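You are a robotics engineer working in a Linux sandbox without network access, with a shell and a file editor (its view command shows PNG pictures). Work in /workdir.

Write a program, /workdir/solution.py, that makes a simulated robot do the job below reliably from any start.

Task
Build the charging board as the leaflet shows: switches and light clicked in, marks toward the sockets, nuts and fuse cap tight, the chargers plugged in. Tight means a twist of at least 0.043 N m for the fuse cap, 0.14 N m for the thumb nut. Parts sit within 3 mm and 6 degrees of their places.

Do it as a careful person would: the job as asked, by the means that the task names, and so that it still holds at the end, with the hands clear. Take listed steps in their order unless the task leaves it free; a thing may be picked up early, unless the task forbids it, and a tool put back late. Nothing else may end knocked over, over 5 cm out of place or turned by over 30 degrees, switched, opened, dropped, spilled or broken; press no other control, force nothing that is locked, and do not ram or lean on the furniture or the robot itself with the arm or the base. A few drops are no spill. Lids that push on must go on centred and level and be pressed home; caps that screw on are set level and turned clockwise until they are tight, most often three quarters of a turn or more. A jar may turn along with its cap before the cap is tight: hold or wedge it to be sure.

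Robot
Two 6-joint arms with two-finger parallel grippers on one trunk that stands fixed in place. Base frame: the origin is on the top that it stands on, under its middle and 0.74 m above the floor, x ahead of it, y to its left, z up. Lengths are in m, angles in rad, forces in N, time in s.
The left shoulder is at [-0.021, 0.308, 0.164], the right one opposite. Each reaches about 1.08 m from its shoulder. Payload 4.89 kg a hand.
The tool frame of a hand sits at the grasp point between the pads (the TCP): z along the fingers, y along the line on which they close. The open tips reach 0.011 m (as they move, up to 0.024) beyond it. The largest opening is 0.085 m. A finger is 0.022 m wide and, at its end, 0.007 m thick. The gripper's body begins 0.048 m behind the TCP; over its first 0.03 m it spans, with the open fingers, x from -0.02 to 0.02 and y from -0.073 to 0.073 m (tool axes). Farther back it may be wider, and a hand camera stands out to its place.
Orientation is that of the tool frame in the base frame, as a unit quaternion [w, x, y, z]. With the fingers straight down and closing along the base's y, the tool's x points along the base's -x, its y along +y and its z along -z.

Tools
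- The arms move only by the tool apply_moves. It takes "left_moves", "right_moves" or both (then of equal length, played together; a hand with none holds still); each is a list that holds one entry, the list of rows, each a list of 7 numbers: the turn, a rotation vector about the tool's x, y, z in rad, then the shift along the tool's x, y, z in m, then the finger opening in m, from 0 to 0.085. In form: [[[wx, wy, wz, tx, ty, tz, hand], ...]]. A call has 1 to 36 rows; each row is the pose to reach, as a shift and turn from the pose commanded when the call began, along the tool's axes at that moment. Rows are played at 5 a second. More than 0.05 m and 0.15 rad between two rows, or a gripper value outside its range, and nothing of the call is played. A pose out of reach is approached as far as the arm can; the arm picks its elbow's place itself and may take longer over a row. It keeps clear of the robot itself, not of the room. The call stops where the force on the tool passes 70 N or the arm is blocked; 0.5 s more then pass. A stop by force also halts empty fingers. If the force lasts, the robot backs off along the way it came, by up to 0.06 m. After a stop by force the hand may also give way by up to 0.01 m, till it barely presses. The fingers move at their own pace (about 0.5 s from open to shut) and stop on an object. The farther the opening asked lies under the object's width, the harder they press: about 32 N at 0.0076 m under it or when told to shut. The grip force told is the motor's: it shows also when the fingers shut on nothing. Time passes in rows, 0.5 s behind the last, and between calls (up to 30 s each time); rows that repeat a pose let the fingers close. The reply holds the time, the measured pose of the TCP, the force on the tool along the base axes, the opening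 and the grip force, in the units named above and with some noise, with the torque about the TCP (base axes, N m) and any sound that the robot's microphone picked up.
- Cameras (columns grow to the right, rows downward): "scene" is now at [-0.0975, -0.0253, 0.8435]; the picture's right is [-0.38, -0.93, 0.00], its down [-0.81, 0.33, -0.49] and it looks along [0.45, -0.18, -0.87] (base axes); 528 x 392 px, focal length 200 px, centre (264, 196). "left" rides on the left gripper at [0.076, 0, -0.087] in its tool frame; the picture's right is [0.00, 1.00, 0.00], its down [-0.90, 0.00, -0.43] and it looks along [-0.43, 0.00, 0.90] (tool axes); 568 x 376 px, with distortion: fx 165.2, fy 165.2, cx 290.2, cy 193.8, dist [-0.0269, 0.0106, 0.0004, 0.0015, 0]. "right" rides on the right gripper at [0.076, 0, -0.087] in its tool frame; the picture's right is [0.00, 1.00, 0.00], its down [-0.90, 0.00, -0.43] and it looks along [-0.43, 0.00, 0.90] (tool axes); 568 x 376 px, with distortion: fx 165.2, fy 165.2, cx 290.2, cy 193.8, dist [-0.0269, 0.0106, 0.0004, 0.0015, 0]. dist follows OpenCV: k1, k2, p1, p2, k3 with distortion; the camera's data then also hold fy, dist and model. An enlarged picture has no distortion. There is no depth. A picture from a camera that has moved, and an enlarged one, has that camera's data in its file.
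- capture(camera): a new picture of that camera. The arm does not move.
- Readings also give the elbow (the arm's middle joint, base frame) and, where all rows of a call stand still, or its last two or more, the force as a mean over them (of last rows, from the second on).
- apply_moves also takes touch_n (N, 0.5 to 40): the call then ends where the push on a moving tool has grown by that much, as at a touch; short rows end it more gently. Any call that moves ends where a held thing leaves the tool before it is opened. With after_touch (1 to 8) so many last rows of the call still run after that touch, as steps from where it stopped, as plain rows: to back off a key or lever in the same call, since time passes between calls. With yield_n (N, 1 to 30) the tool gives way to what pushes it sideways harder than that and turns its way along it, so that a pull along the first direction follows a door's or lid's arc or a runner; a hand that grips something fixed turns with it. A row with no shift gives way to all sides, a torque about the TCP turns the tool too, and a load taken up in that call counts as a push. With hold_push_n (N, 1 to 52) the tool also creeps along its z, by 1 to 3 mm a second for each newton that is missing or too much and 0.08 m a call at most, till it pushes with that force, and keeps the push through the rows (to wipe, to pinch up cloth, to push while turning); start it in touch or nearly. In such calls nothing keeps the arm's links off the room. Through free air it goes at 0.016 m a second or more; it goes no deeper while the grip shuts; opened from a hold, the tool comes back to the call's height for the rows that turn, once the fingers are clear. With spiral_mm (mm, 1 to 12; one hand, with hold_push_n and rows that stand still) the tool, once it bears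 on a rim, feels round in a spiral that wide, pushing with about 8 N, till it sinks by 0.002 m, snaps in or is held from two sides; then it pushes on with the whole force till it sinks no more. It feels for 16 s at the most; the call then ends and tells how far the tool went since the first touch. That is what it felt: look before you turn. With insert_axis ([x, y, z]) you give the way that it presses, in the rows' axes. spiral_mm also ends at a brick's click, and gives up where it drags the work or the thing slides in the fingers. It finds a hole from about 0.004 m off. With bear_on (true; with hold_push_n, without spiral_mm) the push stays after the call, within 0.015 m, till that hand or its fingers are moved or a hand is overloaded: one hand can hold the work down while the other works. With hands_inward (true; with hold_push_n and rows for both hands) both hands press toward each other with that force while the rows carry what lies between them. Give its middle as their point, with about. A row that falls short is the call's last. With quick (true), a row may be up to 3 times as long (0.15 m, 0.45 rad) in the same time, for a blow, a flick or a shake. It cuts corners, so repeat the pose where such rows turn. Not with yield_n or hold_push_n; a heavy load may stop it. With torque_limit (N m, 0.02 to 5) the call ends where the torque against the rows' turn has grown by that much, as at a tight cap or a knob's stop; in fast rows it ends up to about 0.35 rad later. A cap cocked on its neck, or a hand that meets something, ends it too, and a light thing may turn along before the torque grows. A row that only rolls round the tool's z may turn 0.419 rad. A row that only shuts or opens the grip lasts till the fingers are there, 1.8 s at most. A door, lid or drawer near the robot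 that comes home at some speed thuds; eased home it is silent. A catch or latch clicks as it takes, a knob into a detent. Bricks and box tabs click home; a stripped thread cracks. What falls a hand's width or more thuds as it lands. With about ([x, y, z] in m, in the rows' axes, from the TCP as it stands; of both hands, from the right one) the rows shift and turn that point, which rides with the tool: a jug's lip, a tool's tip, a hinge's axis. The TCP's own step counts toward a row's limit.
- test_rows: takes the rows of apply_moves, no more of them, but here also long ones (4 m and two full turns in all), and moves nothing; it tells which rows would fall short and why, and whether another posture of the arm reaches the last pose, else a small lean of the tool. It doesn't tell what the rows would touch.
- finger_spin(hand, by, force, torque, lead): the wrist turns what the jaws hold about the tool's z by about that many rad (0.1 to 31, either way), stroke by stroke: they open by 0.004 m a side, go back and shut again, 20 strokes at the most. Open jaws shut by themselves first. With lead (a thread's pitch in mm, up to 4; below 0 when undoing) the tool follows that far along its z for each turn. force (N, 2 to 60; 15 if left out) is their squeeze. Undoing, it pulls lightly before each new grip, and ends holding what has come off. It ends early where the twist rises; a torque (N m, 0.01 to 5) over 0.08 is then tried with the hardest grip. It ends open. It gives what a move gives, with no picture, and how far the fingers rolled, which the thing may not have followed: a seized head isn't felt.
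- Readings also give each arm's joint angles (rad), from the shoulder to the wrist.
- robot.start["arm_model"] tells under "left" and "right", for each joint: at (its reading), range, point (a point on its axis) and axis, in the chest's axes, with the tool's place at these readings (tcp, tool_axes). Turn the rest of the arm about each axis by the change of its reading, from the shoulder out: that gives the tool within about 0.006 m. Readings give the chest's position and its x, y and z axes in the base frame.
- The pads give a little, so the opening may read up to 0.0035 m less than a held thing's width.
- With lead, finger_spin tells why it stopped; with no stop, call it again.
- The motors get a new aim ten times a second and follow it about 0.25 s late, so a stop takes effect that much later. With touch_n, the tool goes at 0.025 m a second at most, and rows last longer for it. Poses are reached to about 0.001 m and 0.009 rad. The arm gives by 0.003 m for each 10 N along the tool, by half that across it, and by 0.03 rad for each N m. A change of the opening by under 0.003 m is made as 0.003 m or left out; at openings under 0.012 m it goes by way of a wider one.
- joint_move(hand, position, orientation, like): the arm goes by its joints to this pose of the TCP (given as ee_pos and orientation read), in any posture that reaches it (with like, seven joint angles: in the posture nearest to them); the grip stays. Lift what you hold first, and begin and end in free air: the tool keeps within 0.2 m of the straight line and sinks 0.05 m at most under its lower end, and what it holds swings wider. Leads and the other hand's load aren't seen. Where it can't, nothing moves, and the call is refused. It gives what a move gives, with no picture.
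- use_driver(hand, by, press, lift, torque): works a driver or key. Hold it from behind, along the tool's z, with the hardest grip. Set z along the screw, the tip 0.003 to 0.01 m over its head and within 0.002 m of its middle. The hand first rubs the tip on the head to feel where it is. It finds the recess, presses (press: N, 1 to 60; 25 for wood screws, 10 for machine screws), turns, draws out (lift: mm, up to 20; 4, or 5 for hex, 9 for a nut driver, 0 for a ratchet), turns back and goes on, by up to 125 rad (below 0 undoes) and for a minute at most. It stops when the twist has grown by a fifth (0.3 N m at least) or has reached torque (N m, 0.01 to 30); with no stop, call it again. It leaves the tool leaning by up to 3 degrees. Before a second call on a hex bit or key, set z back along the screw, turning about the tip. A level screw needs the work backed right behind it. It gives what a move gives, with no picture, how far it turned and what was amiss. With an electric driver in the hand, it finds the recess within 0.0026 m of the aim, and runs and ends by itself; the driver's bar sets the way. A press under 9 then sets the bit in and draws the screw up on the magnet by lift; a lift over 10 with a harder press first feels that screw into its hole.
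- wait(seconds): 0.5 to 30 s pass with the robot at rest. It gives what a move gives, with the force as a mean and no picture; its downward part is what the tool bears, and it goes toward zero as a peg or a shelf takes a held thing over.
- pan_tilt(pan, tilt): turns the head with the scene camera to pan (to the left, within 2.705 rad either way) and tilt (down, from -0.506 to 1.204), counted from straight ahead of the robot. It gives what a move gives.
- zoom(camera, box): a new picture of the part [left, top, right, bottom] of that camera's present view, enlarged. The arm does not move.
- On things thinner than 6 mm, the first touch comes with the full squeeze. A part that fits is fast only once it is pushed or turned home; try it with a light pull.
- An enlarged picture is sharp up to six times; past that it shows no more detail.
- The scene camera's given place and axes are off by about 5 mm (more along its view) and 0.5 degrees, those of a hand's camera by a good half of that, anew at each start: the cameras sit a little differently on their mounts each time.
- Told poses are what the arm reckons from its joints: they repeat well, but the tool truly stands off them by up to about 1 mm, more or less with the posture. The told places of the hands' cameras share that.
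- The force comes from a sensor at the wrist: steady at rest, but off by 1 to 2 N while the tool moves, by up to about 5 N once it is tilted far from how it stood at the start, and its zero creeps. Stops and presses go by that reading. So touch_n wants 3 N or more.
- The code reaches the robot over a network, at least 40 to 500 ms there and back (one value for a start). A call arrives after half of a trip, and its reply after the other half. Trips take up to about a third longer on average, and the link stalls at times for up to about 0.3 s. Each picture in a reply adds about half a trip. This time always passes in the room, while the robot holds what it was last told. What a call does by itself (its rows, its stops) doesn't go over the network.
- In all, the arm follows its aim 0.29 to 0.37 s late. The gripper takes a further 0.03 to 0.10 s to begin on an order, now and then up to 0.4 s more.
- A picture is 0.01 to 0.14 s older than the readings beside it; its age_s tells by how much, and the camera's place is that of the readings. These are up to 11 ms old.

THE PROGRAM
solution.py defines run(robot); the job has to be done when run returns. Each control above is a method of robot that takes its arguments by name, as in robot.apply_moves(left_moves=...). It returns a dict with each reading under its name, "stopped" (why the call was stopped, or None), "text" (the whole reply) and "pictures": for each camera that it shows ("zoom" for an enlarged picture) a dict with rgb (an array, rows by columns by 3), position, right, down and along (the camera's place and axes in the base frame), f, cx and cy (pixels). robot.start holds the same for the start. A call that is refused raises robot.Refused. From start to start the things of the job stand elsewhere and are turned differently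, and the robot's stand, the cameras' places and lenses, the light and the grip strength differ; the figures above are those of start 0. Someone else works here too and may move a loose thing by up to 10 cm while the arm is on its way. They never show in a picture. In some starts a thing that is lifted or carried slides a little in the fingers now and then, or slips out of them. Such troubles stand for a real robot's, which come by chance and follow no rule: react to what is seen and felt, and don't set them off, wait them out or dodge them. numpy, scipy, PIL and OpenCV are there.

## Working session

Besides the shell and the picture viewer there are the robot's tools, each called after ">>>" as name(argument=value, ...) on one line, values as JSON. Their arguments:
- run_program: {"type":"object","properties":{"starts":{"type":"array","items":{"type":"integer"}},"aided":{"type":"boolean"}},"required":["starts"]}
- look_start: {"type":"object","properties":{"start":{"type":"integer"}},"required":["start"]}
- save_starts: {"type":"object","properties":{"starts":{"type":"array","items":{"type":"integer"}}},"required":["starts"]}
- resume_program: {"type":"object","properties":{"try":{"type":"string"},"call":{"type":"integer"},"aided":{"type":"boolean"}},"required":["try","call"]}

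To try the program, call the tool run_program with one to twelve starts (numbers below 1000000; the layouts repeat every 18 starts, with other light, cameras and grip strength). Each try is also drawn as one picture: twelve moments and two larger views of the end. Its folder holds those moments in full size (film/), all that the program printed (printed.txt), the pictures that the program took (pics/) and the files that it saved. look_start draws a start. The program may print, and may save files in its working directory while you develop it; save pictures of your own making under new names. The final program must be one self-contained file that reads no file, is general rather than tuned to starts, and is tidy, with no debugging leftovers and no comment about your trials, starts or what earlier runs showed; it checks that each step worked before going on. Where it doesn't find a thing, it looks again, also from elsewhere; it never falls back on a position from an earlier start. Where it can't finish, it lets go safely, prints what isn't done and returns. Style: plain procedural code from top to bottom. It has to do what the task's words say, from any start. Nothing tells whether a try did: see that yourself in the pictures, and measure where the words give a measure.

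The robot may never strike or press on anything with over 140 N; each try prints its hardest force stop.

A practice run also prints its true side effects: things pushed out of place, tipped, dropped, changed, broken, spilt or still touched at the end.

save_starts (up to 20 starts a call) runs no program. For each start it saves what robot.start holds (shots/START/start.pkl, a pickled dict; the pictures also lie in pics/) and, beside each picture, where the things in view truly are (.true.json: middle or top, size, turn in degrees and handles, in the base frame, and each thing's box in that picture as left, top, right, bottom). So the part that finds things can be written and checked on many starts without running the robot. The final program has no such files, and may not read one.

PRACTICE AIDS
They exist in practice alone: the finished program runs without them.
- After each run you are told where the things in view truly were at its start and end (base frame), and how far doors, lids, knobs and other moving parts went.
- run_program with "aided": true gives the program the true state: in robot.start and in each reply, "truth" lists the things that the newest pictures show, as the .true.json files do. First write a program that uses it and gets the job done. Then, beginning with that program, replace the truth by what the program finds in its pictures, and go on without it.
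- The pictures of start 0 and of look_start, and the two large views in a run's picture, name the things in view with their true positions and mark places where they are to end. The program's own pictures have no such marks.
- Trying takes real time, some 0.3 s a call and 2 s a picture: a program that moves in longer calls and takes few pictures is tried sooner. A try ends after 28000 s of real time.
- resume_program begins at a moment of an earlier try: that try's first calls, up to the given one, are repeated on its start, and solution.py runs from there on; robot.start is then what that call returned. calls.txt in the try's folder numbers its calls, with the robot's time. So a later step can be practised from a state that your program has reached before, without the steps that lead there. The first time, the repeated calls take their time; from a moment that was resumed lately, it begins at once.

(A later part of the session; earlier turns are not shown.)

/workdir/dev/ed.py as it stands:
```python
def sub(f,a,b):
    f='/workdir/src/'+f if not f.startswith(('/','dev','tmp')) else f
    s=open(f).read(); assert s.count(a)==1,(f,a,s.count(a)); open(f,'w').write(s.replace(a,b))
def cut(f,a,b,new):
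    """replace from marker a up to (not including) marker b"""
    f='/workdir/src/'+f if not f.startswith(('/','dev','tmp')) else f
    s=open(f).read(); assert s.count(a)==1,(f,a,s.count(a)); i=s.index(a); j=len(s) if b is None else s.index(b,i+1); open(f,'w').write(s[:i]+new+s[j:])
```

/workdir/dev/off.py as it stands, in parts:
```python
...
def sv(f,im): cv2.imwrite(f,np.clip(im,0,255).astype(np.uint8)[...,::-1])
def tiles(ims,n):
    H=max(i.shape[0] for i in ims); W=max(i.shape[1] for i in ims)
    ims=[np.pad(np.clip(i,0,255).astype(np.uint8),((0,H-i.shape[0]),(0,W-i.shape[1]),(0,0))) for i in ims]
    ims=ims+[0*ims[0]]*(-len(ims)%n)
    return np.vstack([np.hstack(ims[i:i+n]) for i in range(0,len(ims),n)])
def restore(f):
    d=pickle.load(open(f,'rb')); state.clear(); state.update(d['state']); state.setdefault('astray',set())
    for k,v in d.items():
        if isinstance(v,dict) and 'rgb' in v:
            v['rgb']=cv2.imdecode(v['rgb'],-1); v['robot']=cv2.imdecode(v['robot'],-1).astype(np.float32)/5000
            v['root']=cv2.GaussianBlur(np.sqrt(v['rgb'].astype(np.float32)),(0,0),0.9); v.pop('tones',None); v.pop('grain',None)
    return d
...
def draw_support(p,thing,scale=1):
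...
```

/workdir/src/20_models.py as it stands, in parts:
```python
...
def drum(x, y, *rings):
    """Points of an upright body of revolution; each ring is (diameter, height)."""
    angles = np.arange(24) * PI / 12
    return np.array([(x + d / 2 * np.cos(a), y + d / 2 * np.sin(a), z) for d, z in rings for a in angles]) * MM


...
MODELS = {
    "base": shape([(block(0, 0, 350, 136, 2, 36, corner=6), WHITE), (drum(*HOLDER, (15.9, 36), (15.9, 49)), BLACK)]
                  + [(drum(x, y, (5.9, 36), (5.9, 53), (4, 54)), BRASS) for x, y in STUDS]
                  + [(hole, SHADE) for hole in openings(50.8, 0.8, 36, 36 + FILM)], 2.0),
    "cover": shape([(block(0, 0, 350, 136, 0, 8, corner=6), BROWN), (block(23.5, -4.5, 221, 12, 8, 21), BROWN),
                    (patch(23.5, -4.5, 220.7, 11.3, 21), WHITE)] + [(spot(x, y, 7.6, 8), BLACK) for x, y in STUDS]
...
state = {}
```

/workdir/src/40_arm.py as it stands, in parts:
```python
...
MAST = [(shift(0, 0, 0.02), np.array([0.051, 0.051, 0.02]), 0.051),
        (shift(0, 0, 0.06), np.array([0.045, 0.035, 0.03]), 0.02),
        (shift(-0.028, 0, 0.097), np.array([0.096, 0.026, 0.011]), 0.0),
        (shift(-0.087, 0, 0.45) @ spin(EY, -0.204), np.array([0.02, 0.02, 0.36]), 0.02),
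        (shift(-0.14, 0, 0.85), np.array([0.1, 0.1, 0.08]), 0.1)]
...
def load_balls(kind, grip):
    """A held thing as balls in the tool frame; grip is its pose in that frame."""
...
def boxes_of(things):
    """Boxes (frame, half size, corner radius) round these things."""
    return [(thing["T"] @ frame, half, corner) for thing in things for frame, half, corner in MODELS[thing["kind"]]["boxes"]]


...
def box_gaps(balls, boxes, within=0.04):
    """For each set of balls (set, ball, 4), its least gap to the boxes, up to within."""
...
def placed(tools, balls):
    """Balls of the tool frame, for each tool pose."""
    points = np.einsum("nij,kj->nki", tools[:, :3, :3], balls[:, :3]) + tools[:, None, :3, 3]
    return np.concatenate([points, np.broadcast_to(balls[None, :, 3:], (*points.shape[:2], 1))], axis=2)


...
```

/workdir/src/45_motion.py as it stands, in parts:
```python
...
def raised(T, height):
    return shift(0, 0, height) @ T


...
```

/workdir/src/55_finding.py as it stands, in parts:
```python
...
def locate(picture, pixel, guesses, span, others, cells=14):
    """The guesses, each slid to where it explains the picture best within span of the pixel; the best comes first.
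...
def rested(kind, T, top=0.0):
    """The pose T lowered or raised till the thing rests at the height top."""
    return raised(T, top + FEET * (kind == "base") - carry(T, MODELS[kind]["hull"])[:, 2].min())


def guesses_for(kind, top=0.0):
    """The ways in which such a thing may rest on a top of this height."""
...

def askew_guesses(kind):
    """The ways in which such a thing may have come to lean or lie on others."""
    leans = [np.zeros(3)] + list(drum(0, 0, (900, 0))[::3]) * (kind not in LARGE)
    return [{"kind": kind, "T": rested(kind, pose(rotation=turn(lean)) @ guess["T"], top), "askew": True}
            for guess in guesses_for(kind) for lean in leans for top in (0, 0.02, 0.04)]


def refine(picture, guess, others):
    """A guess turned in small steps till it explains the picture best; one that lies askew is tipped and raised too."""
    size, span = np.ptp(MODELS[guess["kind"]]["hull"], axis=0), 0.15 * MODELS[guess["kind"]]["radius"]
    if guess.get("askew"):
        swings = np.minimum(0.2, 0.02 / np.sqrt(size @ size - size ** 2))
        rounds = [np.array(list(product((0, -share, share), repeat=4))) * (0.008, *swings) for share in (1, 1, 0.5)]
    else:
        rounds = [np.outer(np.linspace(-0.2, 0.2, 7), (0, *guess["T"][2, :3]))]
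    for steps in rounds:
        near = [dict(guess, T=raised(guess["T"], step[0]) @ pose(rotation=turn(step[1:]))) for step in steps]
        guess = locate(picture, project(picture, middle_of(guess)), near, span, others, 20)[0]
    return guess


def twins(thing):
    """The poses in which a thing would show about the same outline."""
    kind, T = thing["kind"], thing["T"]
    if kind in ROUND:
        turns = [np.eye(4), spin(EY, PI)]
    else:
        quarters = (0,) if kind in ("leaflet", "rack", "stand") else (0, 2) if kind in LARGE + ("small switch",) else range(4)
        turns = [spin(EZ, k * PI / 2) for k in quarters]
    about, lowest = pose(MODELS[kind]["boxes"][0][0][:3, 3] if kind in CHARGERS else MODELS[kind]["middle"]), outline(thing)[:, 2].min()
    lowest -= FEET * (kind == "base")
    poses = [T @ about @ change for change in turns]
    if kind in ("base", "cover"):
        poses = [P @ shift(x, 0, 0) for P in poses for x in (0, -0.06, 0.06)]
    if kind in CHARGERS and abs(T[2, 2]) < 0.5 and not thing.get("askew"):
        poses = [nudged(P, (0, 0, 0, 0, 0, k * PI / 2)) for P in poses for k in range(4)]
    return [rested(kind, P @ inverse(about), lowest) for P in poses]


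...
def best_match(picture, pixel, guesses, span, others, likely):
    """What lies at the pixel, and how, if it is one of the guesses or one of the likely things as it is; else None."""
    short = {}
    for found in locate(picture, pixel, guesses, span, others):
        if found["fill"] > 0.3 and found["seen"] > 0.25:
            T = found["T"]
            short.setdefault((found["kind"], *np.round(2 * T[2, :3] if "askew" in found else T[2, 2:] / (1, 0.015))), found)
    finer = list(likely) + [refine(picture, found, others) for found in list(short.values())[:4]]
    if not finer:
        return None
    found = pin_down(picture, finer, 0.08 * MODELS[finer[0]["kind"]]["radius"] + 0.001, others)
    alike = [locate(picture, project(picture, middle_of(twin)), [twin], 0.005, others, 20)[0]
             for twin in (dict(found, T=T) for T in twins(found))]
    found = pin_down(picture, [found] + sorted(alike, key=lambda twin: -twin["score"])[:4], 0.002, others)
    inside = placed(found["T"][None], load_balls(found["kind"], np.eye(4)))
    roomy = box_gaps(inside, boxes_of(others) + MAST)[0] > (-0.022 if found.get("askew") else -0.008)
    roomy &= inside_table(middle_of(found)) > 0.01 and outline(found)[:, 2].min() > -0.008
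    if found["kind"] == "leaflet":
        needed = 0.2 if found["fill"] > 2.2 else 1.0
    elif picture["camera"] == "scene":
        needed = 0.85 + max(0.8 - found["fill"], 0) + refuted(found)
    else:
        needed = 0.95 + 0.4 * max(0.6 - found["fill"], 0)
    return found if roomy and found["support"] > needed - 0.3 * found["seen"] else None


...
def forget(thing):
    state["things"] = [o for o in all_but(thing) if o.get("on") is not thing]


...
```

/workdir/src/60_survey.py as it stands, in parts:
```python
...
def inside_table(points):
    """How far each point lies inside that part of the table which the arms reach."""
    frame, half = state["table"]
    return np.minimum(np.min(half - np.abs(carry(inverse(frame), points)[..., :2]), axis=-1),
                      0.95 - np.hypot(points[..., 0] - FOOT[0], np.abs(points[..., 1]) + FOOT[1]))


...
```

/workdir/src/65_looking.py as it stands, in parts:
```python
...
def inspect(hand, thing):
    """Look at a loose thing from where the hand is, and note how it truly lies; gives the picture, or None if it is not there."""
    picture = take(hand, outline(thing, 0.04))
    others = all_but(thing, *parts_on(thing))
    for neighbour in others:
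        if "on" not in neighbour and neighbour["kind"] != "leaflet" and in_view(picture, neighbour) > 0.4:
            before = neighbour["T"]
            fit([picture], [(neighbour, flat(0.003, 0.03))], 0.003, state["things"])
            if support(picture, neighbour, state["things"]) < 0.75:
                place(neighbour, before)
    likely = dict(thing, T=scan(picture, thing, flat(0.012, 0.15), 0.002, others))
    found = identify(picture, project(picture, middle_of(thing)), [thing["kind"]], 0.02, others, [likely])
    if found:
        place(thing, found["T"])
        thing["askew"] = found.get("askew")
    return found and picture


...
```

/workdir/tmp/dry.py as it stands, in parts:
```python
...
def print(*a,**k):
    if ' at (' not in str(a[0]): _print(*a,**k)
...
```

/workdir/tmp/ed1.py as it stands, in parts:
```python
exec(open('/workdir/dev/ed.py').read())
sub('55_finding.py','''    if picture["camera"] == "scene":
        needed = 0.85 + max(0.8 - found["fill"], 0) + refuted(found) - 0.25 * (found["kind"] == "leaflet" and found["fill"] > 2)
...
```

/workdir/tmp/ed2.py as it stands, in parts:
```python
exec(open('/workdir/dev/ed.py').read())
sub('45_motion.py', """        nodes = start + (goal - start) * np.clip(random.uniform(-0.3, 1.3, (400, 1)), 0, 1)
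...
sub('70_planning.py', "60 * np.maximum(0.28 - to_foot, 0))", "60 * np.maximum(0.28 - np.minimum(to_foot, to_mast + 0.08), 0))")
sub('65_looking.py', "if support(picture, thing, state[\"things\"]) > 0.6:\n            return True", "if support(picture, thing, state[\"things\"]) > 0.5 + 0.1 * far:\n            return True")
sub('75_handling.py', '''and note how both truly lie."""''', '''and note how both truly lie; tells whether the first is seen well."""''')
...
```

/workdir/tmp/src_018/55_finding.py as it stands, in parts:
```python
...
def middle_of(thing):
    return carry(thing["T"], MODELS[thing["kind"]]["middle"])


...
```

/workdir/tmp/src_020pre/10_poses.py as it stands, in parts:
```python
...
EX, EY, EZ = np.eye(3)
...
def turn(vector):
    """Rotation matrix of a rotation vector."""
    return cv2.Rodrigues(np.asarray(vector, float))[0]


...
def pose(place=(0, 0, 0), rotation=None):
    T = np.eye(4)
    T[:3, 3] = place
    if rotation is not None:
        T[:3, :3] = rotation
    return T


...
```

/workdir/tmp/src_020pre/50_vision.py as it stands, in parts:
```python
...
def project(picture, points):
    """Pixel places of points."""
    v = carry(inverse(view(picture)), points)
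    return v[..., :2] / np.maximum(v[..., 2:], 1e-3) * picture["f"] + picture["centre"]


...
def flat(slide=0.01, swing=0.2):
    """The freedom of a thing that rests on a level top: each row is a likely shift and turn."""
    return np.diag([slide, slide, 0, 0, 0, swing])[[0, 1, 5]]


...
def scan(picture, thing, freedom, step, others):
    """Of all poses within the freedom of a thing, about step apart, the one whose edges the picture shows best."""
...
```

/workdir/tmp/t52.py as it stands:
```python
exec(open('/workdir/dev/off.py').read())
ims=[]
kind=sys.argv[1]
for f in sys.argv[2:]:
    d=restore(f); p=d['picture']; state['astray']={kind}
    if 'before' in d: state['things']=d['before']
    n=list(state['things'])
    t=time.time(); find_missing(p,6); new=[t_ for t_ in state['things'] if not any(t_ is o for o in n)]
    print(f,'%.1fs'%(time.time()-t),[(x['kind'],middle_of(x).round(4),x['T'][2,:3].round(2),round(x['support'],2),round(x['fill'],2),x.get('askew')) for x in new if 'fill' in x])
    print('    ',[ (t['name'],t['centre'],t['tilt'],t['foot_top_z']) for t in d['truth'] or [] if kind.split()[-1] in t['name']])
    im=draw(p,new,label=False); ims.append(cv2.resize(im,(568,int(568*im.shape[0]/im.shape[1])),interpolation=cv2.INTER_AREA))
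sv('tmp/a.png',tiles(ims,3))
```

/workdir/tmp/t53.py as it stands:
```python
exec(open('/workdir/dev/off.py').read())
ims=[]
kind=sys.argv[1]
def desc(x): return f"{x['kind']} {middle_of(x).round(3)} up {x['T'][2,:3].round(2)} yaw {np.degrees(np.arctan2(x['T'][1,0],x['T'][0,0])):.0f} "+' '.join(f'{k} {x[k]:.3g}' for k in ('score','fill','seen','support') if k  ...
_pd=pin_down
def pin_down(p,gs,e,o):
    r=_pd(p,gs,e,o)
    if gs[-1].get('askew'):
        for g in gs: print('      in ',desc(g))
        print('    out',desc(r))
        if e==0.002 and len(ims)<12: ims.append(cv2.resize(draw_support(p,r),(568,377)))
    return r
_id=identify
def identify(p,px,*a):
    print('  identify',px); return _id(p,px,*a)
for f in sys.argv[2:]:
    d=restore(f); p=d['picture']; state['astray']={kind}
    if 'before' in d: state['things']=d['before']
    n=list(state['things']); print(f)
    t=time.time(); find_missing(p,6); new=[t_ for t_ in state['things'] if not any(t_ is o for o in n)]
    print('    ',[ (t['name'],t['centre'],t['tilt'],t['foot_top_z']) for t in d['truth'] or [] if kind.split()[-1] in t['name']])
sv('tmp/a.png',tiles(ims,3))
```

```bash
cd /workdir && export OMP_NUM_THREADS=1 OPENBLAS_NUM_THREADS=1 && cat > tmp/ed3.py <<'EOF'
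exec(open('/workdir/dev/ed.py').read())
cut('55_finding.py', '''def askew_guesses(kind):''', '''def twins(thing):''', '''def askew_guesses(kind):
    """The ways in which such a thing may have come to lean or lie on others."""
    guesses = []
    for guess, top in product(guesses_for(kind), (0, 0.02, 0.04)):
        leans = np.outer((-0.3, 0.3), guess["T"][:3, 0]) if kind == "cover" else drum(0, 0, (900, 0))[::3]
        guesses += [dict(guess, T=rested(kind, pose(rotation=turn(lean)) @ guess["T"], top), askew=True) for lean in (0 * EZ, *leans)]
    return guesses


def possible(guesses, others):
    """Those of the guesses for which there is room; a small part that lies askew may have sunk into a pocket."""
    boxes, kept = boxes_of(others) + MAST, np.zeros(len(guesses), bool)
    for kind in {guess["kind"] for guess in guesses}:
        chosen = [k for k, guess in enumerate(guesses) if guess["kind"] == kind]
        balls = placed(np.array([guesses[k]["T"] for k in chosen]), load_balls(kind, np.eye(4)))
        give = [0.008 + (0.004 if kind == "cover" else 0.014) * bool(guesses[k].get("askew")) for k in chosen]
        kept[chosen] = (box_gaps(balls, boxes) + give > 0) & (balls[..., 2].min(1) > -0.004 - (kind == "leaflet"))
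    return [guess for guess, keep in zip(guesses, kept) if keep and inside_table(middle_of(guess)) > 0.01]


def refine(picture, guess, others):
    """A guess turned in small steps till it explains the picture best; one that lies askew is tipped and raised too."""
    size, span = np.ptp(MODELS[guess["kind"]]["hull"], axis=0), 0.15 * MODELS[guess["kind"]]["radius"]
    if guess.get("askew"):
        swings = np.minimum(0.2, 0.02 / np.sqrt(size @ size - size ** 2))
        rounds = [np.array(list(product((0, -share, share), repeat=4))) * (0.008, *swings) for share in (1, 1, 0.5)]
    else:
        rounds = [np.outer(np.linspace(-0.2, 0.2, 7), (0, *guess["T"][2, :3]))]
    for steps in rounds:
        near = [dict(guess, T=raised(guess["T"], step[0]) @ pose(rotation=turn(step[1:]))) for step in steps]
        near = locate(picture, project(picture, middle_of(guess)), near, span, others, 20)
        guess = (possible(near, others) + near)[0]
    return guess


''')
cut('55_finding.py', '''    short = {}
    for found in locate(picture, pixel, guesses, span, others):''', '''    if found["kind"] == "leaflet":
        needed''', '''    short = {}
    for found in locate(picture, pixel, guesses, span, others):
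        if found["fill"] > 0.3 and found["seen"] > 0.25:
            up = found["T"][2, :3] * ((2, 2, 2) if "askew" in found else EZ)
            short.setdefault((found["kind"], *np.round(up), round(found["T"][2, 3] / 0.015)), found)
    short = possible(list(short.values()), others)[:6] if guesses[0].get("askew") else list(short.values())[:4]
    finer = list(likely) + [refine(picture, found, others) for found in short]
    if not finer:
        return None
    found = pin_down(picture, finer, 0.08 * MODELS[finer[0]["kind"]]["radius"] + 0.001, others)
    alike = [locate(picture, project(picture, middle_of(twin)), [twin], 0.005, others, 20)[0]
             for twin in (dict(found, T=T) for T in twins(found))]
    found = pin_down(picture, [found] + sorted(alike, key=lambda twin: -twin["score"])[:4], 0.002, others)
''')
sub('55_finding.py', 'return found if roomy and found', 'return found if possible([found], others) and found')
EOF
python tmp/ed3.py && python tmp/t53.py cover runs/021_start48/0457_wide.pkl runs/021_start48/0492_wide.pkl runs/021_start48/0519_wide.pkl
```

```text
runs/021_start48/0457_wide.pkl
  identify [409.7396  91.9824]
      in  cover [ 0.219 -0.06   0.014] up [-0.01 -0.14  0.99] yaw 132 score 0.00459 fill 0.93 seen 0.431
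      in  cover [ 0.304 -0.118  0.038] up [0.03 0.43 0.9 ] yaw 136 score 0.101 fill 2.49 seen 0.958
      in  cover [ 0.182 -0.007  0.061] up [-0.07 -0.55  0.83] yaw -45 score 0.00766 fill 2.75 seen 0.105
      in  cover [0.215 0.022 0.038] up [-0.08  0.07  0.99] yaw 119 score 0.0031 fill 0.183 seen 0.405
      in  cover [ 0.28  -0.096  0.048] up [0.04 0.62 0.79] yaw 136 score 0.0202 fill 1.58 seen 0.744
    out cover [ 0.301 -0.124  0.041] up [0.05 0.43 0.9 ] yaw 137 score 0.109 fill 2.47 seen 0.926 support 0.307
      in  cover [ 0.301 -0.124  0.041] up [0.05 0.43 0.9 ] yaw 137 score 0.109 fill 2.47 seen 0.926 support 0.307
      in  cover [ 0.301 -0.124  0.041] up [-0.05 -0.43  0.9 ] yaw -43 score 0.0877 fill 2.62 seen 0.951 support 0.307
      in  cover [ 0.301 -0.124  0.041] up [0.05 0.43 0.9 ] yaw 137 score 0.0754 fill 2.47 seen 0.942 support 0.307
      in  cover [ 0.345 -0.164  0.041] up [0.05 0.43 0.9 ] yaw 137 score 0.0316 fill 1.82 seen 0.922 support 0.307
      in  cover [ 0.345 -0.164  0.041] up [-0.05 -0.43  0.9 ] yaw -43 score 0.0218 fill 1.91 seen 0.932 support 0.307
    out cover [ 0.301 -0.124  0.042] up [-0.05 -0.43  0.9 ] yaw -43 score 0.136 fill 2.68 seen 0.946 support 0.303
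  identify [342.8433 259.223 ]
      in  cover [ 0.29  -0.112  0.049] up [ 0.03 -0.5   0.87] yaw -46 score 0.0668 fill 2.88 seen 0.966
      in  cover [ 0.252 -0.095  0.061] up [-0.07  0.55  0.83] yaw 133 score 0.0269 fill 1.77 seen 0.699
      in  cover [ 0.299 -0.125  0.045] up [-0.06 -0.49  0.87] yaw -42 score 0.0857 fill 2.67 seen 0.956
      in  cover [ 0.3   -0.118  0.034] up [-0.01 -0.43  0.9 ] yaw -44 score 0.1 fill 2.78 seen 0.945
      in  cover [ 0.301 -0.116  0.034] up [0.05 0.36 0.93] yaw 137 score 0.0788 fill 2.46 seen 0.932
      in  cover [ 0.307 -0.132  0.05 ] up [-0.09  0.35  0.93] yaw 132 score 0.0364 fill 1.62 seen 0.91
    out cover [ 0.301 -0.115  0.036] up [ 0.   -0.39  0.92] yaw -43 score 0.184 fill 2.96 seen 0.949 support 0.96
      in  cover [ 0.301 -0.115  0.036] up [ 0.   -0.39  0.92] yaw -43 score 0.184 fill 2.96 seen 0.949 support 0.96
      in  cover [ 0.301 -0.115  0.036] up [ 0.   -0.39  0.92] yaw -43 score 0.121 fill 3 seen 0.943 support 0.96
      in  cover [ 0.301 -0.115  0.036] up [-0.    0.39  0.92] yaw 137 score 0.0882 fill 2.54 seen 0.939 support 0.96
      in  cover [ 0.345 -0.155  0.036] up [-0.    0.39  0.92] yaw 137 score 0.0354 fill 1.86 seen 0.926 support 0.96
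      in  cover [ 0.345 -0.155  0.036] up [ 0.   -0.39  0.92] yaw -43 score 0.0319 fill 2.15 seen 0.929 support 0.96
    out cover [ 0.301 -0.115  0.036] up [ 0.   -0.39  0.92] yaw -43 score 0.184 fill 2.96 seen 0.949 support 0.955
     [('board cover', [0.301, -0.114, 0.036], 23, [0.0, 0.073])]
runs/021_start48/0492_wide.pkl
  identify [386.9019   0.    ]
      in  cover [ 0.276 -0.058  0.069] up [0.03 0.5  0.87] yaw -77 score 0.00595 fill 0.575 seen 0.258
      in  cover [ 0.28  -0.132  0.054] up [ 0.03 -0.22  0.98] yaw 134 score 0.0153 fill 1.37 seen 0.208
    out cover [ 0.285 -0.122  0.059] up [-0.02  0.29  0.96] yaw 134 score 0.0072 fill 1.26 seen 0.245 support 0.245
      in  cover [ 0.285 -0.122  0.059] up [-0.02  0.29  0.96] yaw 134 score 0.0072 fill 1.26 seen 0.245 support 0.245
      in  cover [ 0.243 -0.079  0.059] up [-0.02  0.29  0.96] yaw 134 score 0.0097 fill 1.27 seen 0.103 support 0.245
      in  cover [ 0.285 -0.122  0.059] up [ 0.02 -0.29  0.96] yaw -46 score 0.00599 fill 1 seen 0.274 support 0.245
      in  cover [ 0.327 -0.164  0.059] up [-0.02  0.29  0.96] yaw 134 score 0.00472 fill 0.782 seen 0.479 support 0.245
      in  cover [ 0.285 -0.122  0.059] up [-0.02  0.29  0.96] yaw 134 score 0.00355 fill 1.45 seen 0.248 support 0.245
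    out cover [ 0.286 -0.121  0.059] up [-0.03  0.32  0.95] yaw 135 score 0.00665 fill 1.18 seen 0.258 support 0.359
  identify [328.0255 235.5055]
      in  cover [ 0.326 -0.144  0.003] up [0. 0. 1.] yaw 133 score 0.0379 fill 1.8 seen 0.527
      in  cover [ 0.342 -0.154  0.026] up [0.01 0.3  0.96] yaw 136 score 0.0344 fill 1.78 seen 0.519
      in  cover [ 0.332 -0.148  0.034] up [0.07 0.29 0.95] yaw 137 score 0.0282 fill 1.65 seen 0.445
      in  cover [ 0.341 -0.157  0.03 ] up [-0.01 -0.3   0.96] yaw -44 score 0.0299 fill 1.62 seen 0.59
      in  cover [ 0.318 -0.148  0.067] up [0.02 0.08 1.  ] yaw 133 score 0.0107 fill 0.86 seen 0.429
      in  cover [ 0.32  -0.122  0.042] up [-0.01 -0.37  0.93] yaw -47 score 0.0253 fill 1.78 seen 0.455
    out cover [ 0.337 -0.134 -0.002] up [0.03 0.19 0.98] yaw 138 score 0.0833 fill 2.02 seen 0.533 support 0.706
      in  cover [ 0.337 -0.134 -0.002] up [0.03 0.19 0.98] yaw 138 score 0.0833 fill 2.02 seen 0.533 support 0.706
      in  cover [ 0.337 -0.134 -0.002] up [0.03 0.19 0.98] yaw 138 score 0.0515 fill 1.93 seen 0.552 support 0.706
      in  cover [ 0.337 -0.134 -0.002] up [-0.03 -0.19  0.98] yaw -42 score 0.0432 fill 1.83 seen 0.552 support 0.706
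      in  cover [ 0.293 -0.094 -0.002] up [-0.03 -0.19  0.98] yaw -42 score 0.0268 fill 1.96 seen 0.311 support 0.706
      in  cover [ 0.382 -0.175 -0.002] up [0.03 0.19 0.98] yaw 138 score 0.0244 fill 1.35 seen 0.785 support 0.706
    out cover [ 0.337 -0.135 -0.002] up [0.02 0.19 0.98] yaw 138 score 0.0805 fill 2.04 seen 0.535 support 0.689
  identify [302.7928  50.4655]
      in  cover [ 0.331 -0.159  0.05 ] up [-0.07  0.36  0.93] yaw 154 score 0.00447 fill 0.516 seen 0.446
      in  cover [ 0.307 -0.075  0.083] up [-0.01  0.01  1.  ] yaw -59 score 0.00493 fill 0.752 seen 0.234
      in  cover [ 0.166 -0.236  0.07 ] up [-0.   -0.3   0.96] yaw -113 score 0 fill -1.45 seen 0.117
      in  cover [ 0.321 -0.09   0.03 ] up [ 0.09 -0.07  0.99] yaw -69 score 0.0155 fill 0.546 seen 0.528
    out cover [ 0.32  -0.088  0.029] up [ 0.08 -0.1   0.99] yaw -66 score 0.00446 fill 0.137 seen 0.526 support 0.172
      in  cover [ 0.32  -0.088  0.029] up [ 0.08 -0.1   0.99] yaw -66 score 0.00446 fill 0.137 seen 0.526 support 0.172
      in  cover [ 0.32  -0.088  0.029] up [-0.08  0.1   0.99] yaw 114 score 0.00602 fill 0.111 seen 0.52 support 0.172
      in  cover [ 0.32  -0.088  0.029] up [ 0.08 -0.1   0.99] yaw -66 score 0.00602 fill 0.114 seen 0.507 support 0.172
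      in  cover [ 0.296 -0.033  0.029] up [-0.08  0.1   0.99] yaw 114 score 0.00343 fill 0.281 seen 0.333 support 0.172
      in  cover [ 0.296 -0.033  0.029] up [ 0.08 -0.1   0.99] yaw -66 score 0.00338 fill 0.543 seen 0.333 support 0.172
    out cover [ 0.296 -0.033  0.029] up [ 0.08 -0.11  0.99] yaw -66 score 0.00313 fill 0.0406 seen 0.353 support 0.202
     [('board cover', [0.301, -0.114, 0.036], 23, [0.0, 0.073])]
runs/021_start48/0519_wide.pkl
  identify [352.5667  25.1833]
      in  cover [ 0.301 -0.118  0.034] up [-0.    0.36  0.93] yaw 138 score 0.0815 fill 2.17 seen 0.701
      in  cover [ 0.177 -0.091  0.054] up [-0.03  0.14  0.99] yaw 169 score 0.00327 fill 1.33 seen 0.114
      in  cover [ 0.312 -0.132  0.038] up [0.1  0.16 0.98] yaw 144 score 0.033 fill 1.64 seen 0.634
      in  cover [ 0.278 -0.114  0.073] up [0.   0.5  0.87] yaw -33 score 0.012 fill 1.09 seen 0.44
      in  cover [ 0.168 -0.141  0.066] up [ 0.03 -0.43  0.9 ] yaw -90 score 1.83e-05 fill 0.187 seen 0.0867
    out cover [ 0.303 -0.123  0.027] up [-0.01  0.1   1.  ] yaw 137 score 0.0616 fill 2.45 seen 0.628 support 0.595
      in  cover [ 0.303 -0.123  0.027] up [-0.01  0.1   1.  ] yaw 137 score 0.0616 fill 2.45 seen 0.628 support 0.595
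      in  cover [ 0.303 -0.123  0.027] up [-0.01  0.1   1.  ] yaw 137 score 0.0459 fill 2.41 seen 0.618 support 0.595
      in  cover [ 0.303 -0.123  0.027] up [ 0.01 -0.1   1.  ] yaw -43 score 0.0411 fill 2.4 seen 0.632 support 0.595
      in  cover [ 0.347 -0.164  0.027] up [-0.01  0.1   1.  ] yaw 137 score 0.0309 fill 1.91 seen 0.666 support 0.595
      in  cover [ 0.259 -0.082  0.027] up [-0.01  0.1   1.  ] yaw 137 score 0.0165 fill 1.59 seen 0.494 support 0.595
    out cover [ 0.346 -0.163  0.026] up [-0.02  0.07  1.  ] yaw 137 score 0.0442 fill 1.89 seen 0.667 support 0.721
  identify [201.4667 184.6778]
      in  cover [ 0.298 -0.107  0.034] up [ 0.03 -0.36  0.93] yaw -44 score 0.0819 fill 2.37 seen 0.773
      in  cover [ 0.299 -0.109  0.049] up [ 0.09 -0.5   0.86] yaw -45 score 0.0524 fill 2.05 seen 0.734
      in  cover [ 0.303 -0.112  0.034] up [ 0.02 -0.37  0.93] yaw -43 score 0.105 fill 2.62 seen 0.731
      in  cover [ 0.257 -0.087  0.007] up [0. 0. 1.] yaw -40 score 0.041 fill 1.91 seen 0.534
      in  cover [ 0.319 -0.132  0.034] up [0.08 0.22 0.97] yaw 139 score 0.049 fill 1.75 seen 0.657
      in  cover [ 0.295 -0.122  0.073] up [-0.01  0.5   0.87] yaw -35 score 0.0129 fill 1.37 seen 0.549
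    out cover [ 0.301 -0.114  0.036] up [ 0.   -0.38  0.92] yaw -43 score 0.188 fill 2.72 seen 0.739 support 0.841
      in  cover [ 0.301 -0.114  0.036] up [ 0.   -0.38  0.92] yaw -43 score 0.188 fill 2.72 seen 0.739 support 0.841
      in  cover [ 0.301 -0.114  0.036] up [ 0.   -0.38  0.92] yaw -43 score 0.0955 fill 2.58 seen 0.713 support 0.841
      in  cover [ 0.301 -0.114  0.036] up [-0.    0.38  0.92] yaw 137 score 0.0552 fill 2.05 seen 0.692 support 0.841
      in  cover [ 0.345 -0.154  0.036] up [ 0.   -0.38  0.92] yaw -43 score 0.0485 fill 1.86 seen 0.867 support 0.841
      in  cover [ 0.345 -0.154  0.036] up [-0.    0.38  0.92] yaw 137 score 0.0475 fill 1.53 seen 0.834 support 0.841
    out cover [ 0.301 -0.114  0.036] up [ 0.   -0.39  0.92] yaw -43 score 0.193 fill 2.72 seen 0.742 support 0.856
     [('board cover', [0.301, -0.114, 0.036], 23, [0.0, 0.073])]
```

```bash
cd /workdir && export OMP_NUM_THREADS=1 OPENBLAS_NUM_THREADS=1 && cat > tmp/ed3.py <<'EOF'
exec(open('/workdir/dev/ed.py').read())
cut('55_finding.py', '''    found = pin_down(picture, finer, 0.08''', '''    if found["kind"] == "leaflet":
        needed''', '''    error = 0.08 * MODELS[finer[0]["kind"]]["radius"] + 0.001
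    found = pin_down(picture, finer, error, others)
    alike = [locate(picture, project(picture, middle_of(twin)), [twin], 0.005, others, 20)[0]
             for twin in (dict(found, T=T) for T in twins(found))]
    alike = sorted(alike, key=lambda twin: -twin["score"])[:4]
    if found.get("askew") and found["support"] < 0.9:
        found = pin_down(picture, [found] + [refine(picture, twin, others) for twin in alike], error, others)
    else:
        found = pin_down(picture, [found] + alike, 0.002, others)
''')
sub('55_finding.py', '''        needed = 0.95 + 0.4 * max(0.6 - found["fill"], 0)
''', '''        needed = 0.95 + 0.4 * max(0.6 - found["fill"], 0) + 0.05 * bool(found.get("askew"))
''')
EOF
python tmp/ed3.py && python tmp/t52.py cover runs/021_start48/0457_wide.pkl runs/021_start48/0492_wide.pkl runs/021_start48/0519_wide.pkl runs/021_start48/0473_survey.pkl runs/021_start48/0489_survey.pkl  runs/021_start48/0639_survey.pkl; ls runs/021_start47/ | grep -E "^0(1[0-9]|2|3[0-5]).*(inspect|wide|survey).pkl"; grep -nE "inspect socket|PRINT|found" runs/021_start47/log.txt | sed -n 1,60p | cut -c1-200
```

```text
runs/021_start48/0457_wide.pkl 11.6s [('cover', array([ 0.3012, -0.1147,  0.0365]), array([ 0.  , -0.39,  0.92]), np.float64(0.96), np.float64(2.96), True)]
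     [('board cover', [0.301, -0.114, 0.036], 23, [0.0, 0.073])]
runs/021_start48/0492_wide.pkl 7.3s [('cover', array([ 0.3004, -0.1141,  0.0366]), array([-0.  , -0.4 ,  0.92]), np.float64(0.99), np.float64(2.42), True)]
     [('board cover', [0.301, -0.114, 0.036], 23, [0.0, 0.073])]
runs/021_start48/0519_wide.pkl 11.5s [('cover', array([ 0.3011, -0.1136,  0.0359]), array([ 0.  , -0.38,  0.92]), np.float64(0.84), np.float64(2.72), True)]
     [('board cover', [0.301, -0.114, 0.036], 23, [0.0, 0.073])]
runs/021_start48/0473_survey.pkl 11.5s [('cover', array([ 0.3001, -0.1133,  0.0367]), array([-0.  , -0.4 ,  0.92]), np.float64(0.96), np.float64(2.97), True)]
     [('board cover', [0.301, -0.114, 0.036], 23, [0.0, 0.073])]
runs/021_start48/0489_survey.pkl 11.5s [('cover', array([ 0.3001, -0.1132,  0.0366]), array([-0.  , -0.4 ,  0.92]), np.float64(0.96), np.float64(2.98), True)]
     [('board cover', [0.301, -0.114, 0.036], 23, [0.0, 0.073])]
runs/021_start48/0639_survey.pkl 11.6s [('cover', array([ 0.3002, -0.1131,  0.0367]), array([-0.  , -0.4 ,  0.92]), np.float64(0.98), np.float64(2.99), True)]
     [('board cover', [0.301, -0.114, 0.036], 23, [0.0, 0.073])]
0101_inspect.pkl
0119_inspect.pkl
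0120_wide.pkl
0123_inspect.pkl
0124_wide.pkl
0136_survey.pkl
0139_wide.pkl
0156_inspect.pkl
0183_survey.pkl
0195_survey.pkl
0198_wide.pkl
0204_wide.pkl
0207_inspect.pkl
0208_wide.pkl
0211_wide.pkl
0224_survey.pkl
0236_survey.pkl
0239_wide.pkl
0245_wide.pkl
0248_inspect.pkl
0249_wide.pkl
0262_survey.pkl
0265_wide.pkl
0277_survey.pkl
0289_survey.pkl
0292_wide.pkl
0298_wide.pkl
0301_inspect.pkl
0302_wide.pkl
0305_wide.pkl
0318_survey.pkl
0330_survey.pkl
0333_wide.pkl
0339_wide.pkl
0342_inspect.pkl
0343_wide.pkl
0346_inspect.pkl
0347_wide.pkl
0350_wide.pkl
0353_inspect.pkl
16:    PRINT socket at (-60, 33) mm
35:    inspect socket True at [ 0.1623 -0.36    0.015 ] up [0. 0. 1.] moved [0.38 0.36 0.  ] rot [ 0.    0.   -0.53] sup 1.00
48:    PRINT   trouble: the resting place is taken
61:    inspect socket True at [ 0.0777 -0.2785  0.015 ] up [0. 0. 1.] moved [0.11 0.02 0.  ] rot [ 0.    0.   -1.17] sup 0.93
77:    PRINT   trouble: the right arm finds no way
95:    inspect socket True at [ 0.192  -0.4166  0.015 ] up [ 0.  0. -1.] moved [0.76 0.32 0.  ] rot [ 0.   -0.   -0.22] sup 0.88
103:    PRINT   trouble: the left arm finds no way
114:    inspect socket True at [ 0.1678 -0.0469  0.015 ] up [0. 0. 1.] moved [ 0.01 -0.63 -0.  ] rot [0.   0.   0.38] sup 0.94
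139:    PRINT socket at (0, 33) mm
144:    inspect socket True at [ 0.0429 -0.1666  0.015 ] up [0. 0. 1.] moved [0.37 0.46 0.  ] rot [0.   0.   0.06] sup 1.00
169:    PRINT socket at (60, 33) mm
174:    inspect socket False at [ 0.1932 -0.4164  0.0147] up [ 0. -0. -1.] moved [0. 0. 0.] rot [0. 0. 0.] sup 0.37
176:    found [('socket', [0.192, -0.416, 0.015])]
177:    PRINT   trouble: the socket is not where it was seen
182:    inspect socket False at [ 0.1923 -0.4164  0.015 ] up [ 0. -0. -1.] moved [0. 0. 0.] rot [0. 0. 0.] sup 0.53
184:    found []
185:    PRINT   trouble: the socket is not where it was seen
202:    found []
222:    inspect socket True at [-0.06   -0.1215  0.015 ] up [0. 0. 1.] moved [ 1.47 -0.02 -0.  ] rot [0.   0.   0.21] sup 0.99
247:    PRINT socket at (120, 33) mm
277:    found []
284:    found [('socket', [0.192, -0.417, 0.015])]
289:    inspect socket False at [ 0.1921 -0.4165  0.015 ] up [ 0. -0. -1.] moved [0. 0. 0.] rot [0. 0. 0.] sup 0.73
291:    found []
292:    PRINT   trouble: the socket is not where it was seen
296:    found []
327:    found []
334:    found [('socket', [0.192, -0.415, 0.015])]
339:    inspect socket False at [ 0.192  -0.4153  0.015 ] up [-0.  0. -1.] moved [0. 0. 0.] rot [0. 0. 0.] sup 0.21
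341:    found []
342:    PRINT   trouble: the socket is not where it was seen
360:    found []
390:    found []
397:    found [('socket', [0.192, -0.415, 0.015])]
402:    inspect socket False at [ 0.192  -0.4155  0.015 ] up [ 0. -0. -1.] moved [0. 0. 0.] rot [0. 0. 0.] sup 0.23
404:    found []
405:    PRINT   trouble: the socket is not where it was seen
409:    found []
440:    found []
447:    found [('socket', [0.192, -0.415, 0.015])]
452:    inspect socket False at [ 0.1917 -0.4152  0.015 ] up [-0.  0. -1.] moved [0. 0. 0.] rot [0. 0. 0.] sup 0.28
454:    found [('socket', [0.193, -0.416, 0.015])]
455:    PRINT   trouble: the socket is not where it was seen
460:    inspect socket False at [ 0.1926 -0.4163  0.015 ] up [ 0.  0. -1.] moved [0. 0. 0.] rot [0. 0. 0.] sup 0.46
462:    found []
463:    PRINT   trouble: the socket is not where it was seen
464:    PRINT FAILED ('socket', (120, 33, 18))
467:    PRINT main switch at (-112, -37) mm
471:    found []
503:    PRINT small switch at (-60, -37) mm
559:    PRINT small switch at (0, -37) mm
609:    PRINT small switch at (60, -37) mm
628:    PRINT   trouble: the resting place is taken
733:    PRINT small switch at (120, -37) mm
753:    PRINT   trouble: the left arm finds no way
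771:    PRINT   trouble: the left arm finds no way
802:    PRINT   trouble: the left arm finds no way
820:    PRINT   trouble: the left arm finds no way
838:    PRINT   trouble: the left arm finds no way
845:    PRINT FAILED ('small switch', (120, -37, 18))
```

```bash
cd /workdir && export OMP_NUM_THREADS=1 OPENBLAS_NUM_THREADS=1 && cat > tmp/t54.py <<'EOF'
exec(open('/workdir/dev/off.py').read())
ims=[]
def desc(x): return f"{x['kind']} {middle_of(x).round(4)} up {x['T'][2,:3].round(2)} yaw {np.degrees(np.arctan2(x['T'][1,0],x['T'][0,0])):.0f} "+' '.join(f'{k} {x[k]:.3g}' for k in ('score','fill','seen','support') if k in x)
last=[]
_pd=pin_down
def pin_down(p,gs,e,o):
    r=_pd(p,gs,e,o); last.append(r); return r
for f in sys.argv[1:]:
    d=restore(f); p=d['picture']; state['things']=d['before']; th=state['things'][d['index']]
    for t in state['things']:
        if 'on' in t: pass
    take=lambda *a:p
    ok=inspect(p['camera'],th); r=last[-1]; print(f,bool(ok),desc(r))
    forget(th)
    g=lambda im:(np.clip(im/255.,0,1)**0.6*255)
    ims+= [g(p['rgb']),draw_support(dict(p,rgb=g(p['rgb'])),r)]
sv('tmp/a.png',tiles(ims,4))
EOF
cd runs/021_start47; python ../../tmp/t54.py 0119_inspect.pkl 0123_inspect.pkl 0207_inspect.pkl 0248_inspect.pkl 0301_inspect.pkl 0342_inspect.pkl 2>&1 | tail; cd /workdir; python tmp/t54.py runs/021_start47/{0119,0123,0207,0248,0301,0342}_inspect.pkl
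```

```text
0119_inspect.pkl False socket [ 0.1921 -0.4166  0.0147] up [ 0.    0.01 -1.  ] yaw 106 score 1.71e-05 fill 0.283 seen 1 support 0.63
0123_inspect.pkl False socket [ 0.1917 -0.4165  0.015 ] up [-0.  0. -1.] yaw 106 score 2.1e-05 fill 0.289 seen 1 support 0.76
0207_inspect.pkl False socket [ 0.192  -0.4166  0.015 ] up [-0. -0. -1.] yaw -164 score 2.36e-05 fill 0.178 seen 1 support 0.729
0248_inspect.pkl False socket [ 0.1941 -0.4171  0.015 ] up [-0.  0. -1.] yaw -170 score 8.27e-06 fill 0.144 seen 1 support 0.26
0301_inspect.pkl False socket [ 0.1919 -0.4167  0.015 ] up [-0.  0. -1.] yaw 106 score 2.69e-05 fill 0.162 seen 1 support 0.672
0342_inspect.pkl False socket [ 0.1922 -0.4165  0.015 ] up [ 0.  0. -1.] yaw 16 score 2.45e-05 fill 0.171 seen 1 support 0.693
runs/021_start47/0119_inspect.pkl False socket [ 0.1921 -0.4166  0.0147] up [ 0.    0.01 -1.  ] yaw 106 score 1.71e-05 fill 0.283 seen 1 support 0.63
runs/021_start47/0123_inspect.pkl False socket [ 0.1917 -0.4165  0.015 ] up [-0.  0. -1.] yaw 106 score 2.1e-05 fill 0.289 seen 1 support 0.76
runs/021_start47/0207_inspect.pkl False socket [ 0.192  -0.4166  0.015 ] up [-0. -0. -1.] yaw -164 score 2.36e-05 fill 0.178 seen 1 support 0.729
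runs/021_start47/0248_inspect.pkl False socket [ 0.1941 -0.4171  0.015 ] up [-0.  0. -1.] yaw -170 score 8.27e-06 fill 0.144 seen 1 support 0.26
runs/021_start47/0301_inspect.pkl False socket [ 0.1919 -0.4167  0.015 ] up [-0.  0. -1.] yaw 106 score 2.69e-05 fill 0.162 seen 1 support 0.672
runs/021_start47/0342_inspect.pkl False socket [ 0.1922 -0.4165  0.015 ] up [ 0.  0. -1.] yaw 16 score 2.45e-05 fill 0.171 seen 1 support 0.693
```

View /workdir/tmp/a.png

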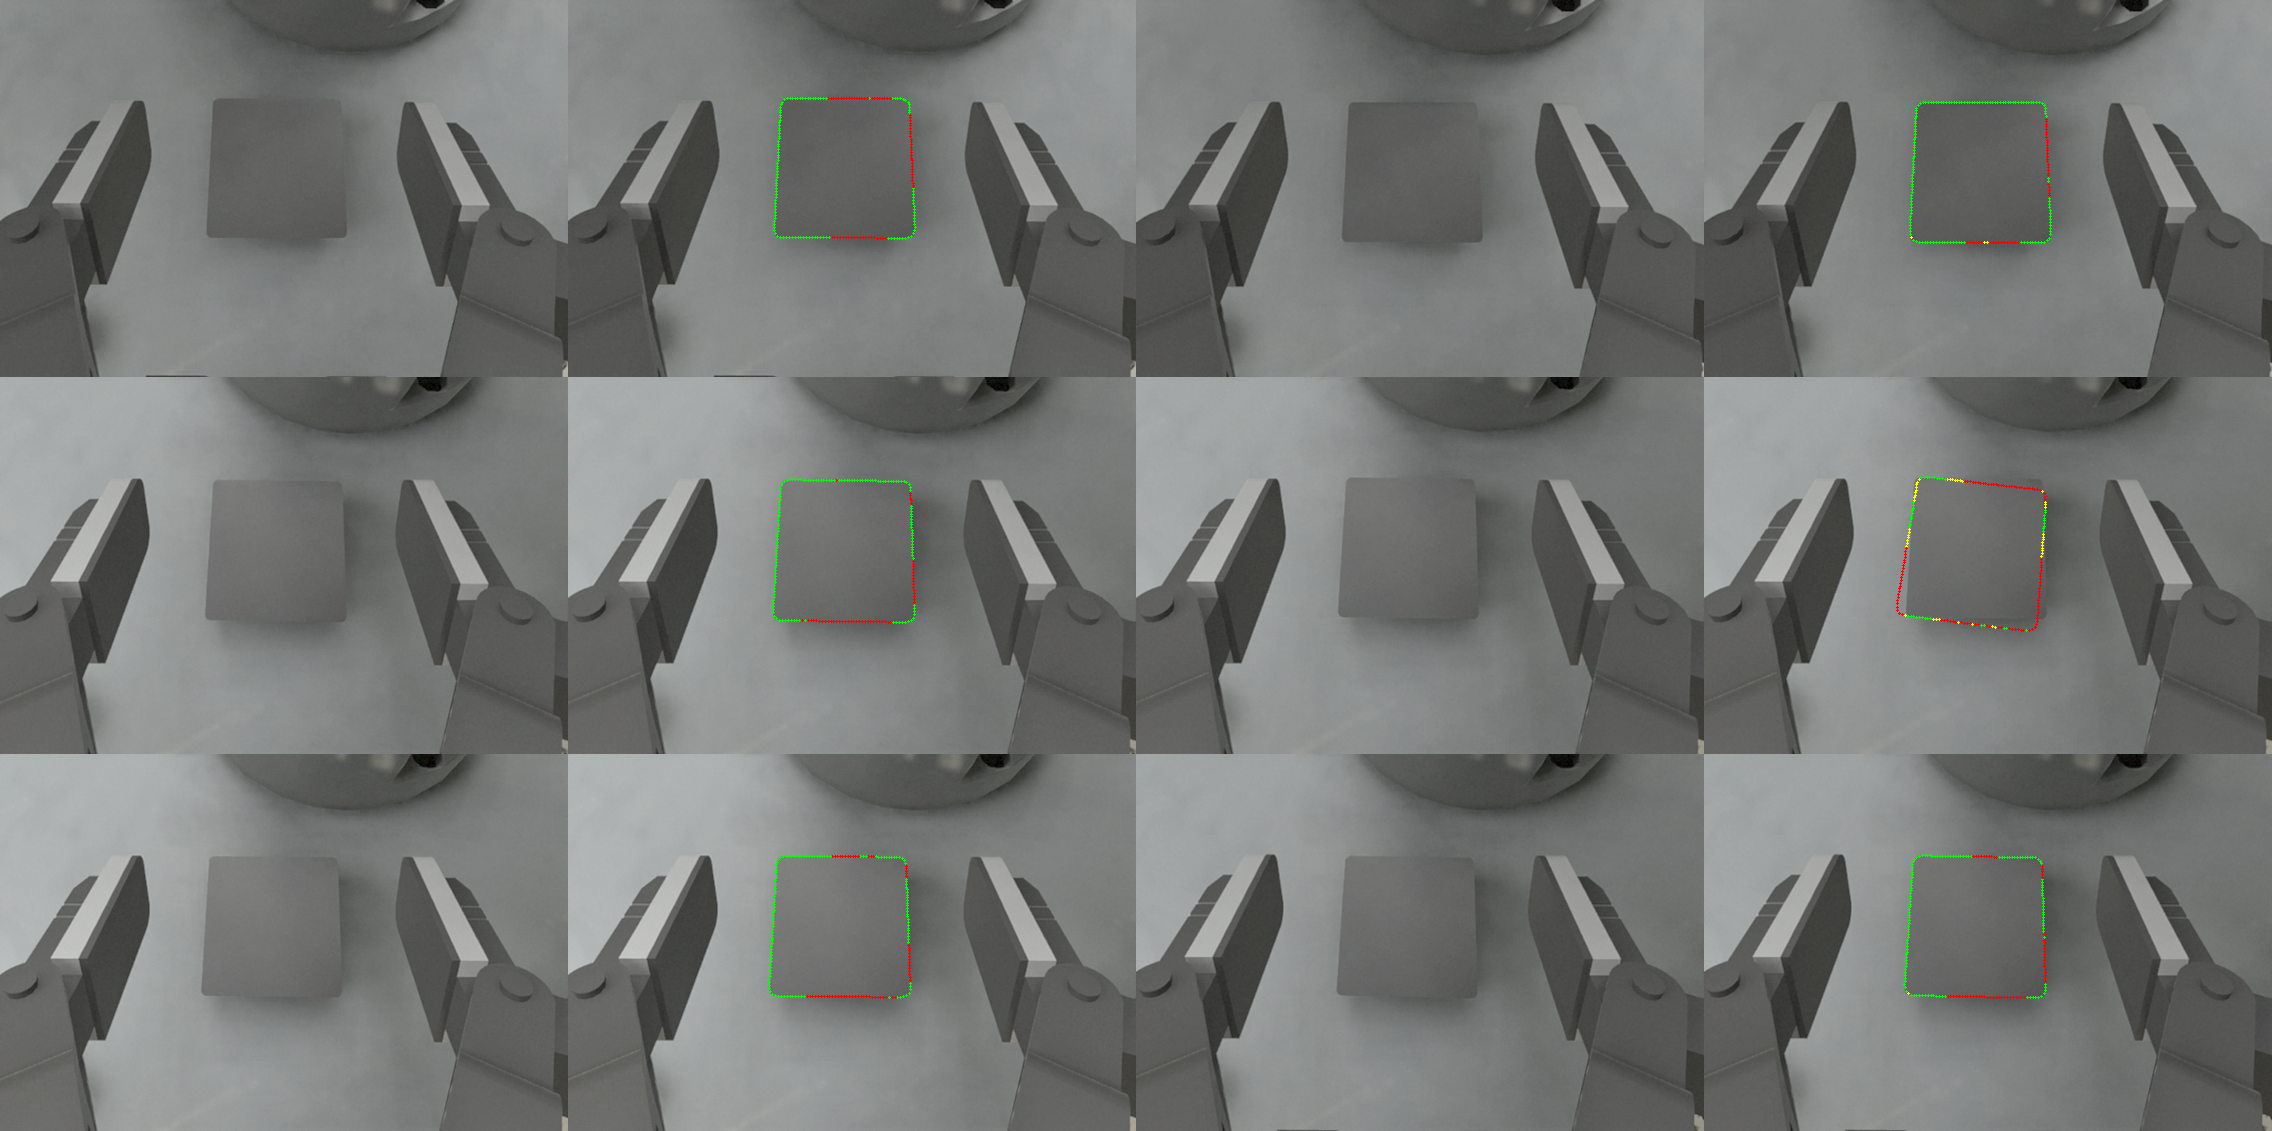

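```bash
cd /workdir && export OMP_NUM_THREADS=1 OPENBLAS_NUM_THREADS=1 && cat > tmp/ed3.py <<'EOF'
exec(open('/workdir/dev/ed.py').read())
sub('55_finding.py', '''    else:
        needed = 0.95 + 0.4''', '''    elif likely and np.linalg.norm(middle_of(found) - middle_of(likely[0])) < 0.004 and found["fill"] < 0.6:
        needed = 0.85
    else:
        needed = 0.95 + 0.4''')
sub('55_finding.py', '''likely things as it is; else None."""''', '''likely things as it is; else None.

    Glossy black may look as grey as the table, so what merely confirms an earlier sight may be faint.
    """''')
sub('65_looking.py', '''    likely = dict(thing, T=scan(picture, thing, flat(0.012, 0.15), 0.002, others))
''', '''    likely = [thing, dict(thing, T=scan(picture, thing, flat(0.012, 0.15), 0.002, others))]
''')
sub('65_looking.py', "0.02, others, [likely])", "0.02, others, likely)")
EOF
python tmp/ed3.py; python tmp/t54.py runs/021_start47/{0119,0123,0207,0248,0301,0342}_inspect.pkl; grep -h "inspect.*False" runs/0{19,20,21}*/log.txt | cut -c1-160 | grep -v "0.19.*-0.41"
```

```text
runs/021_start47/0119_inspect.pkl True socket [ 0.1921 -0.4166  0.0147] up [ 0.    0.01 -1.  ] yaw 106 score 1.71e-05 fill 0.283 seen 1 support 0.63
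runs/021_start47/0123_inspect.pkl True socket [ 0.1917 -0.4165  0.015 ] up [-0.  0. -1.] yaw 106 score 2.1e-05 fill 0.289 seen 1 support 0.76
runs/021_start47/0207_inspect.pkl True socket [ 0.192  -0.4166  0.015 ] up [-0. -0. -1.] yaw -164 score 2.36e-05 fill 0.178 seen 1 support 0.729
runs/021_start47/0248_inspect.pkl True socket [ 0.192  -0.4165  0.015 ] up [-0.  0. -1.] yaw -164 score 2.46e-05 fill 0.164 seen 1 support 0.62
runs/021_start47/0301_inspect.pkl True socket [ 0.1919 -0.4167  0.015 ] up [-0.  0. -1.] yaw 106 score 2.69e-05 fill 0.162 seen 1 support 0.672
runs/021_start47/0342_inspect.pkl True socket [ 0.1922 -0.4165  0.015 ] up [ 0.  0. -1.] yaw 16 score 2.45e-05 fill 0.171 seen 1 support 0.693
    inspect socket False at [ 0.0512 -0.138   0.015 ] up [0. 0. 1.] moved [0. 0. 0.] rot [0. 0. 0.] sup 0.00
    inspect socket False at [ 0.2237 -0.3693  0.015 ] up [0. 0. 1.] moved [0. 0. 0.] rot [0. 0. 0.] sup 0.01
    inspect socket False at [0.1204 0.0458 0.015 ] up [0. 0. 1.] moved [0. 0. 0.] rot [0. 0. 0.] sup 0.00
    inspect fuse False at [ 0.2662 -0.4015  0.0249] up [-0. -0.  1.] moved [0. 0. 0.] rot [0. 0. 0.] sup 0.55
    inspect fuse False at [ 0.2674 -0.4012  0.0161] up [-0.  0.  1.] moved [0. 0. 0.] rot [0. 0. 0.] sup 0.65
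    inspect fuse False at [ 0.3958 -0.2056  0.0027] up [1. 0. 0.] moved [0. 0. 0.] rot [0. 0. 0.] sup 0.66
```

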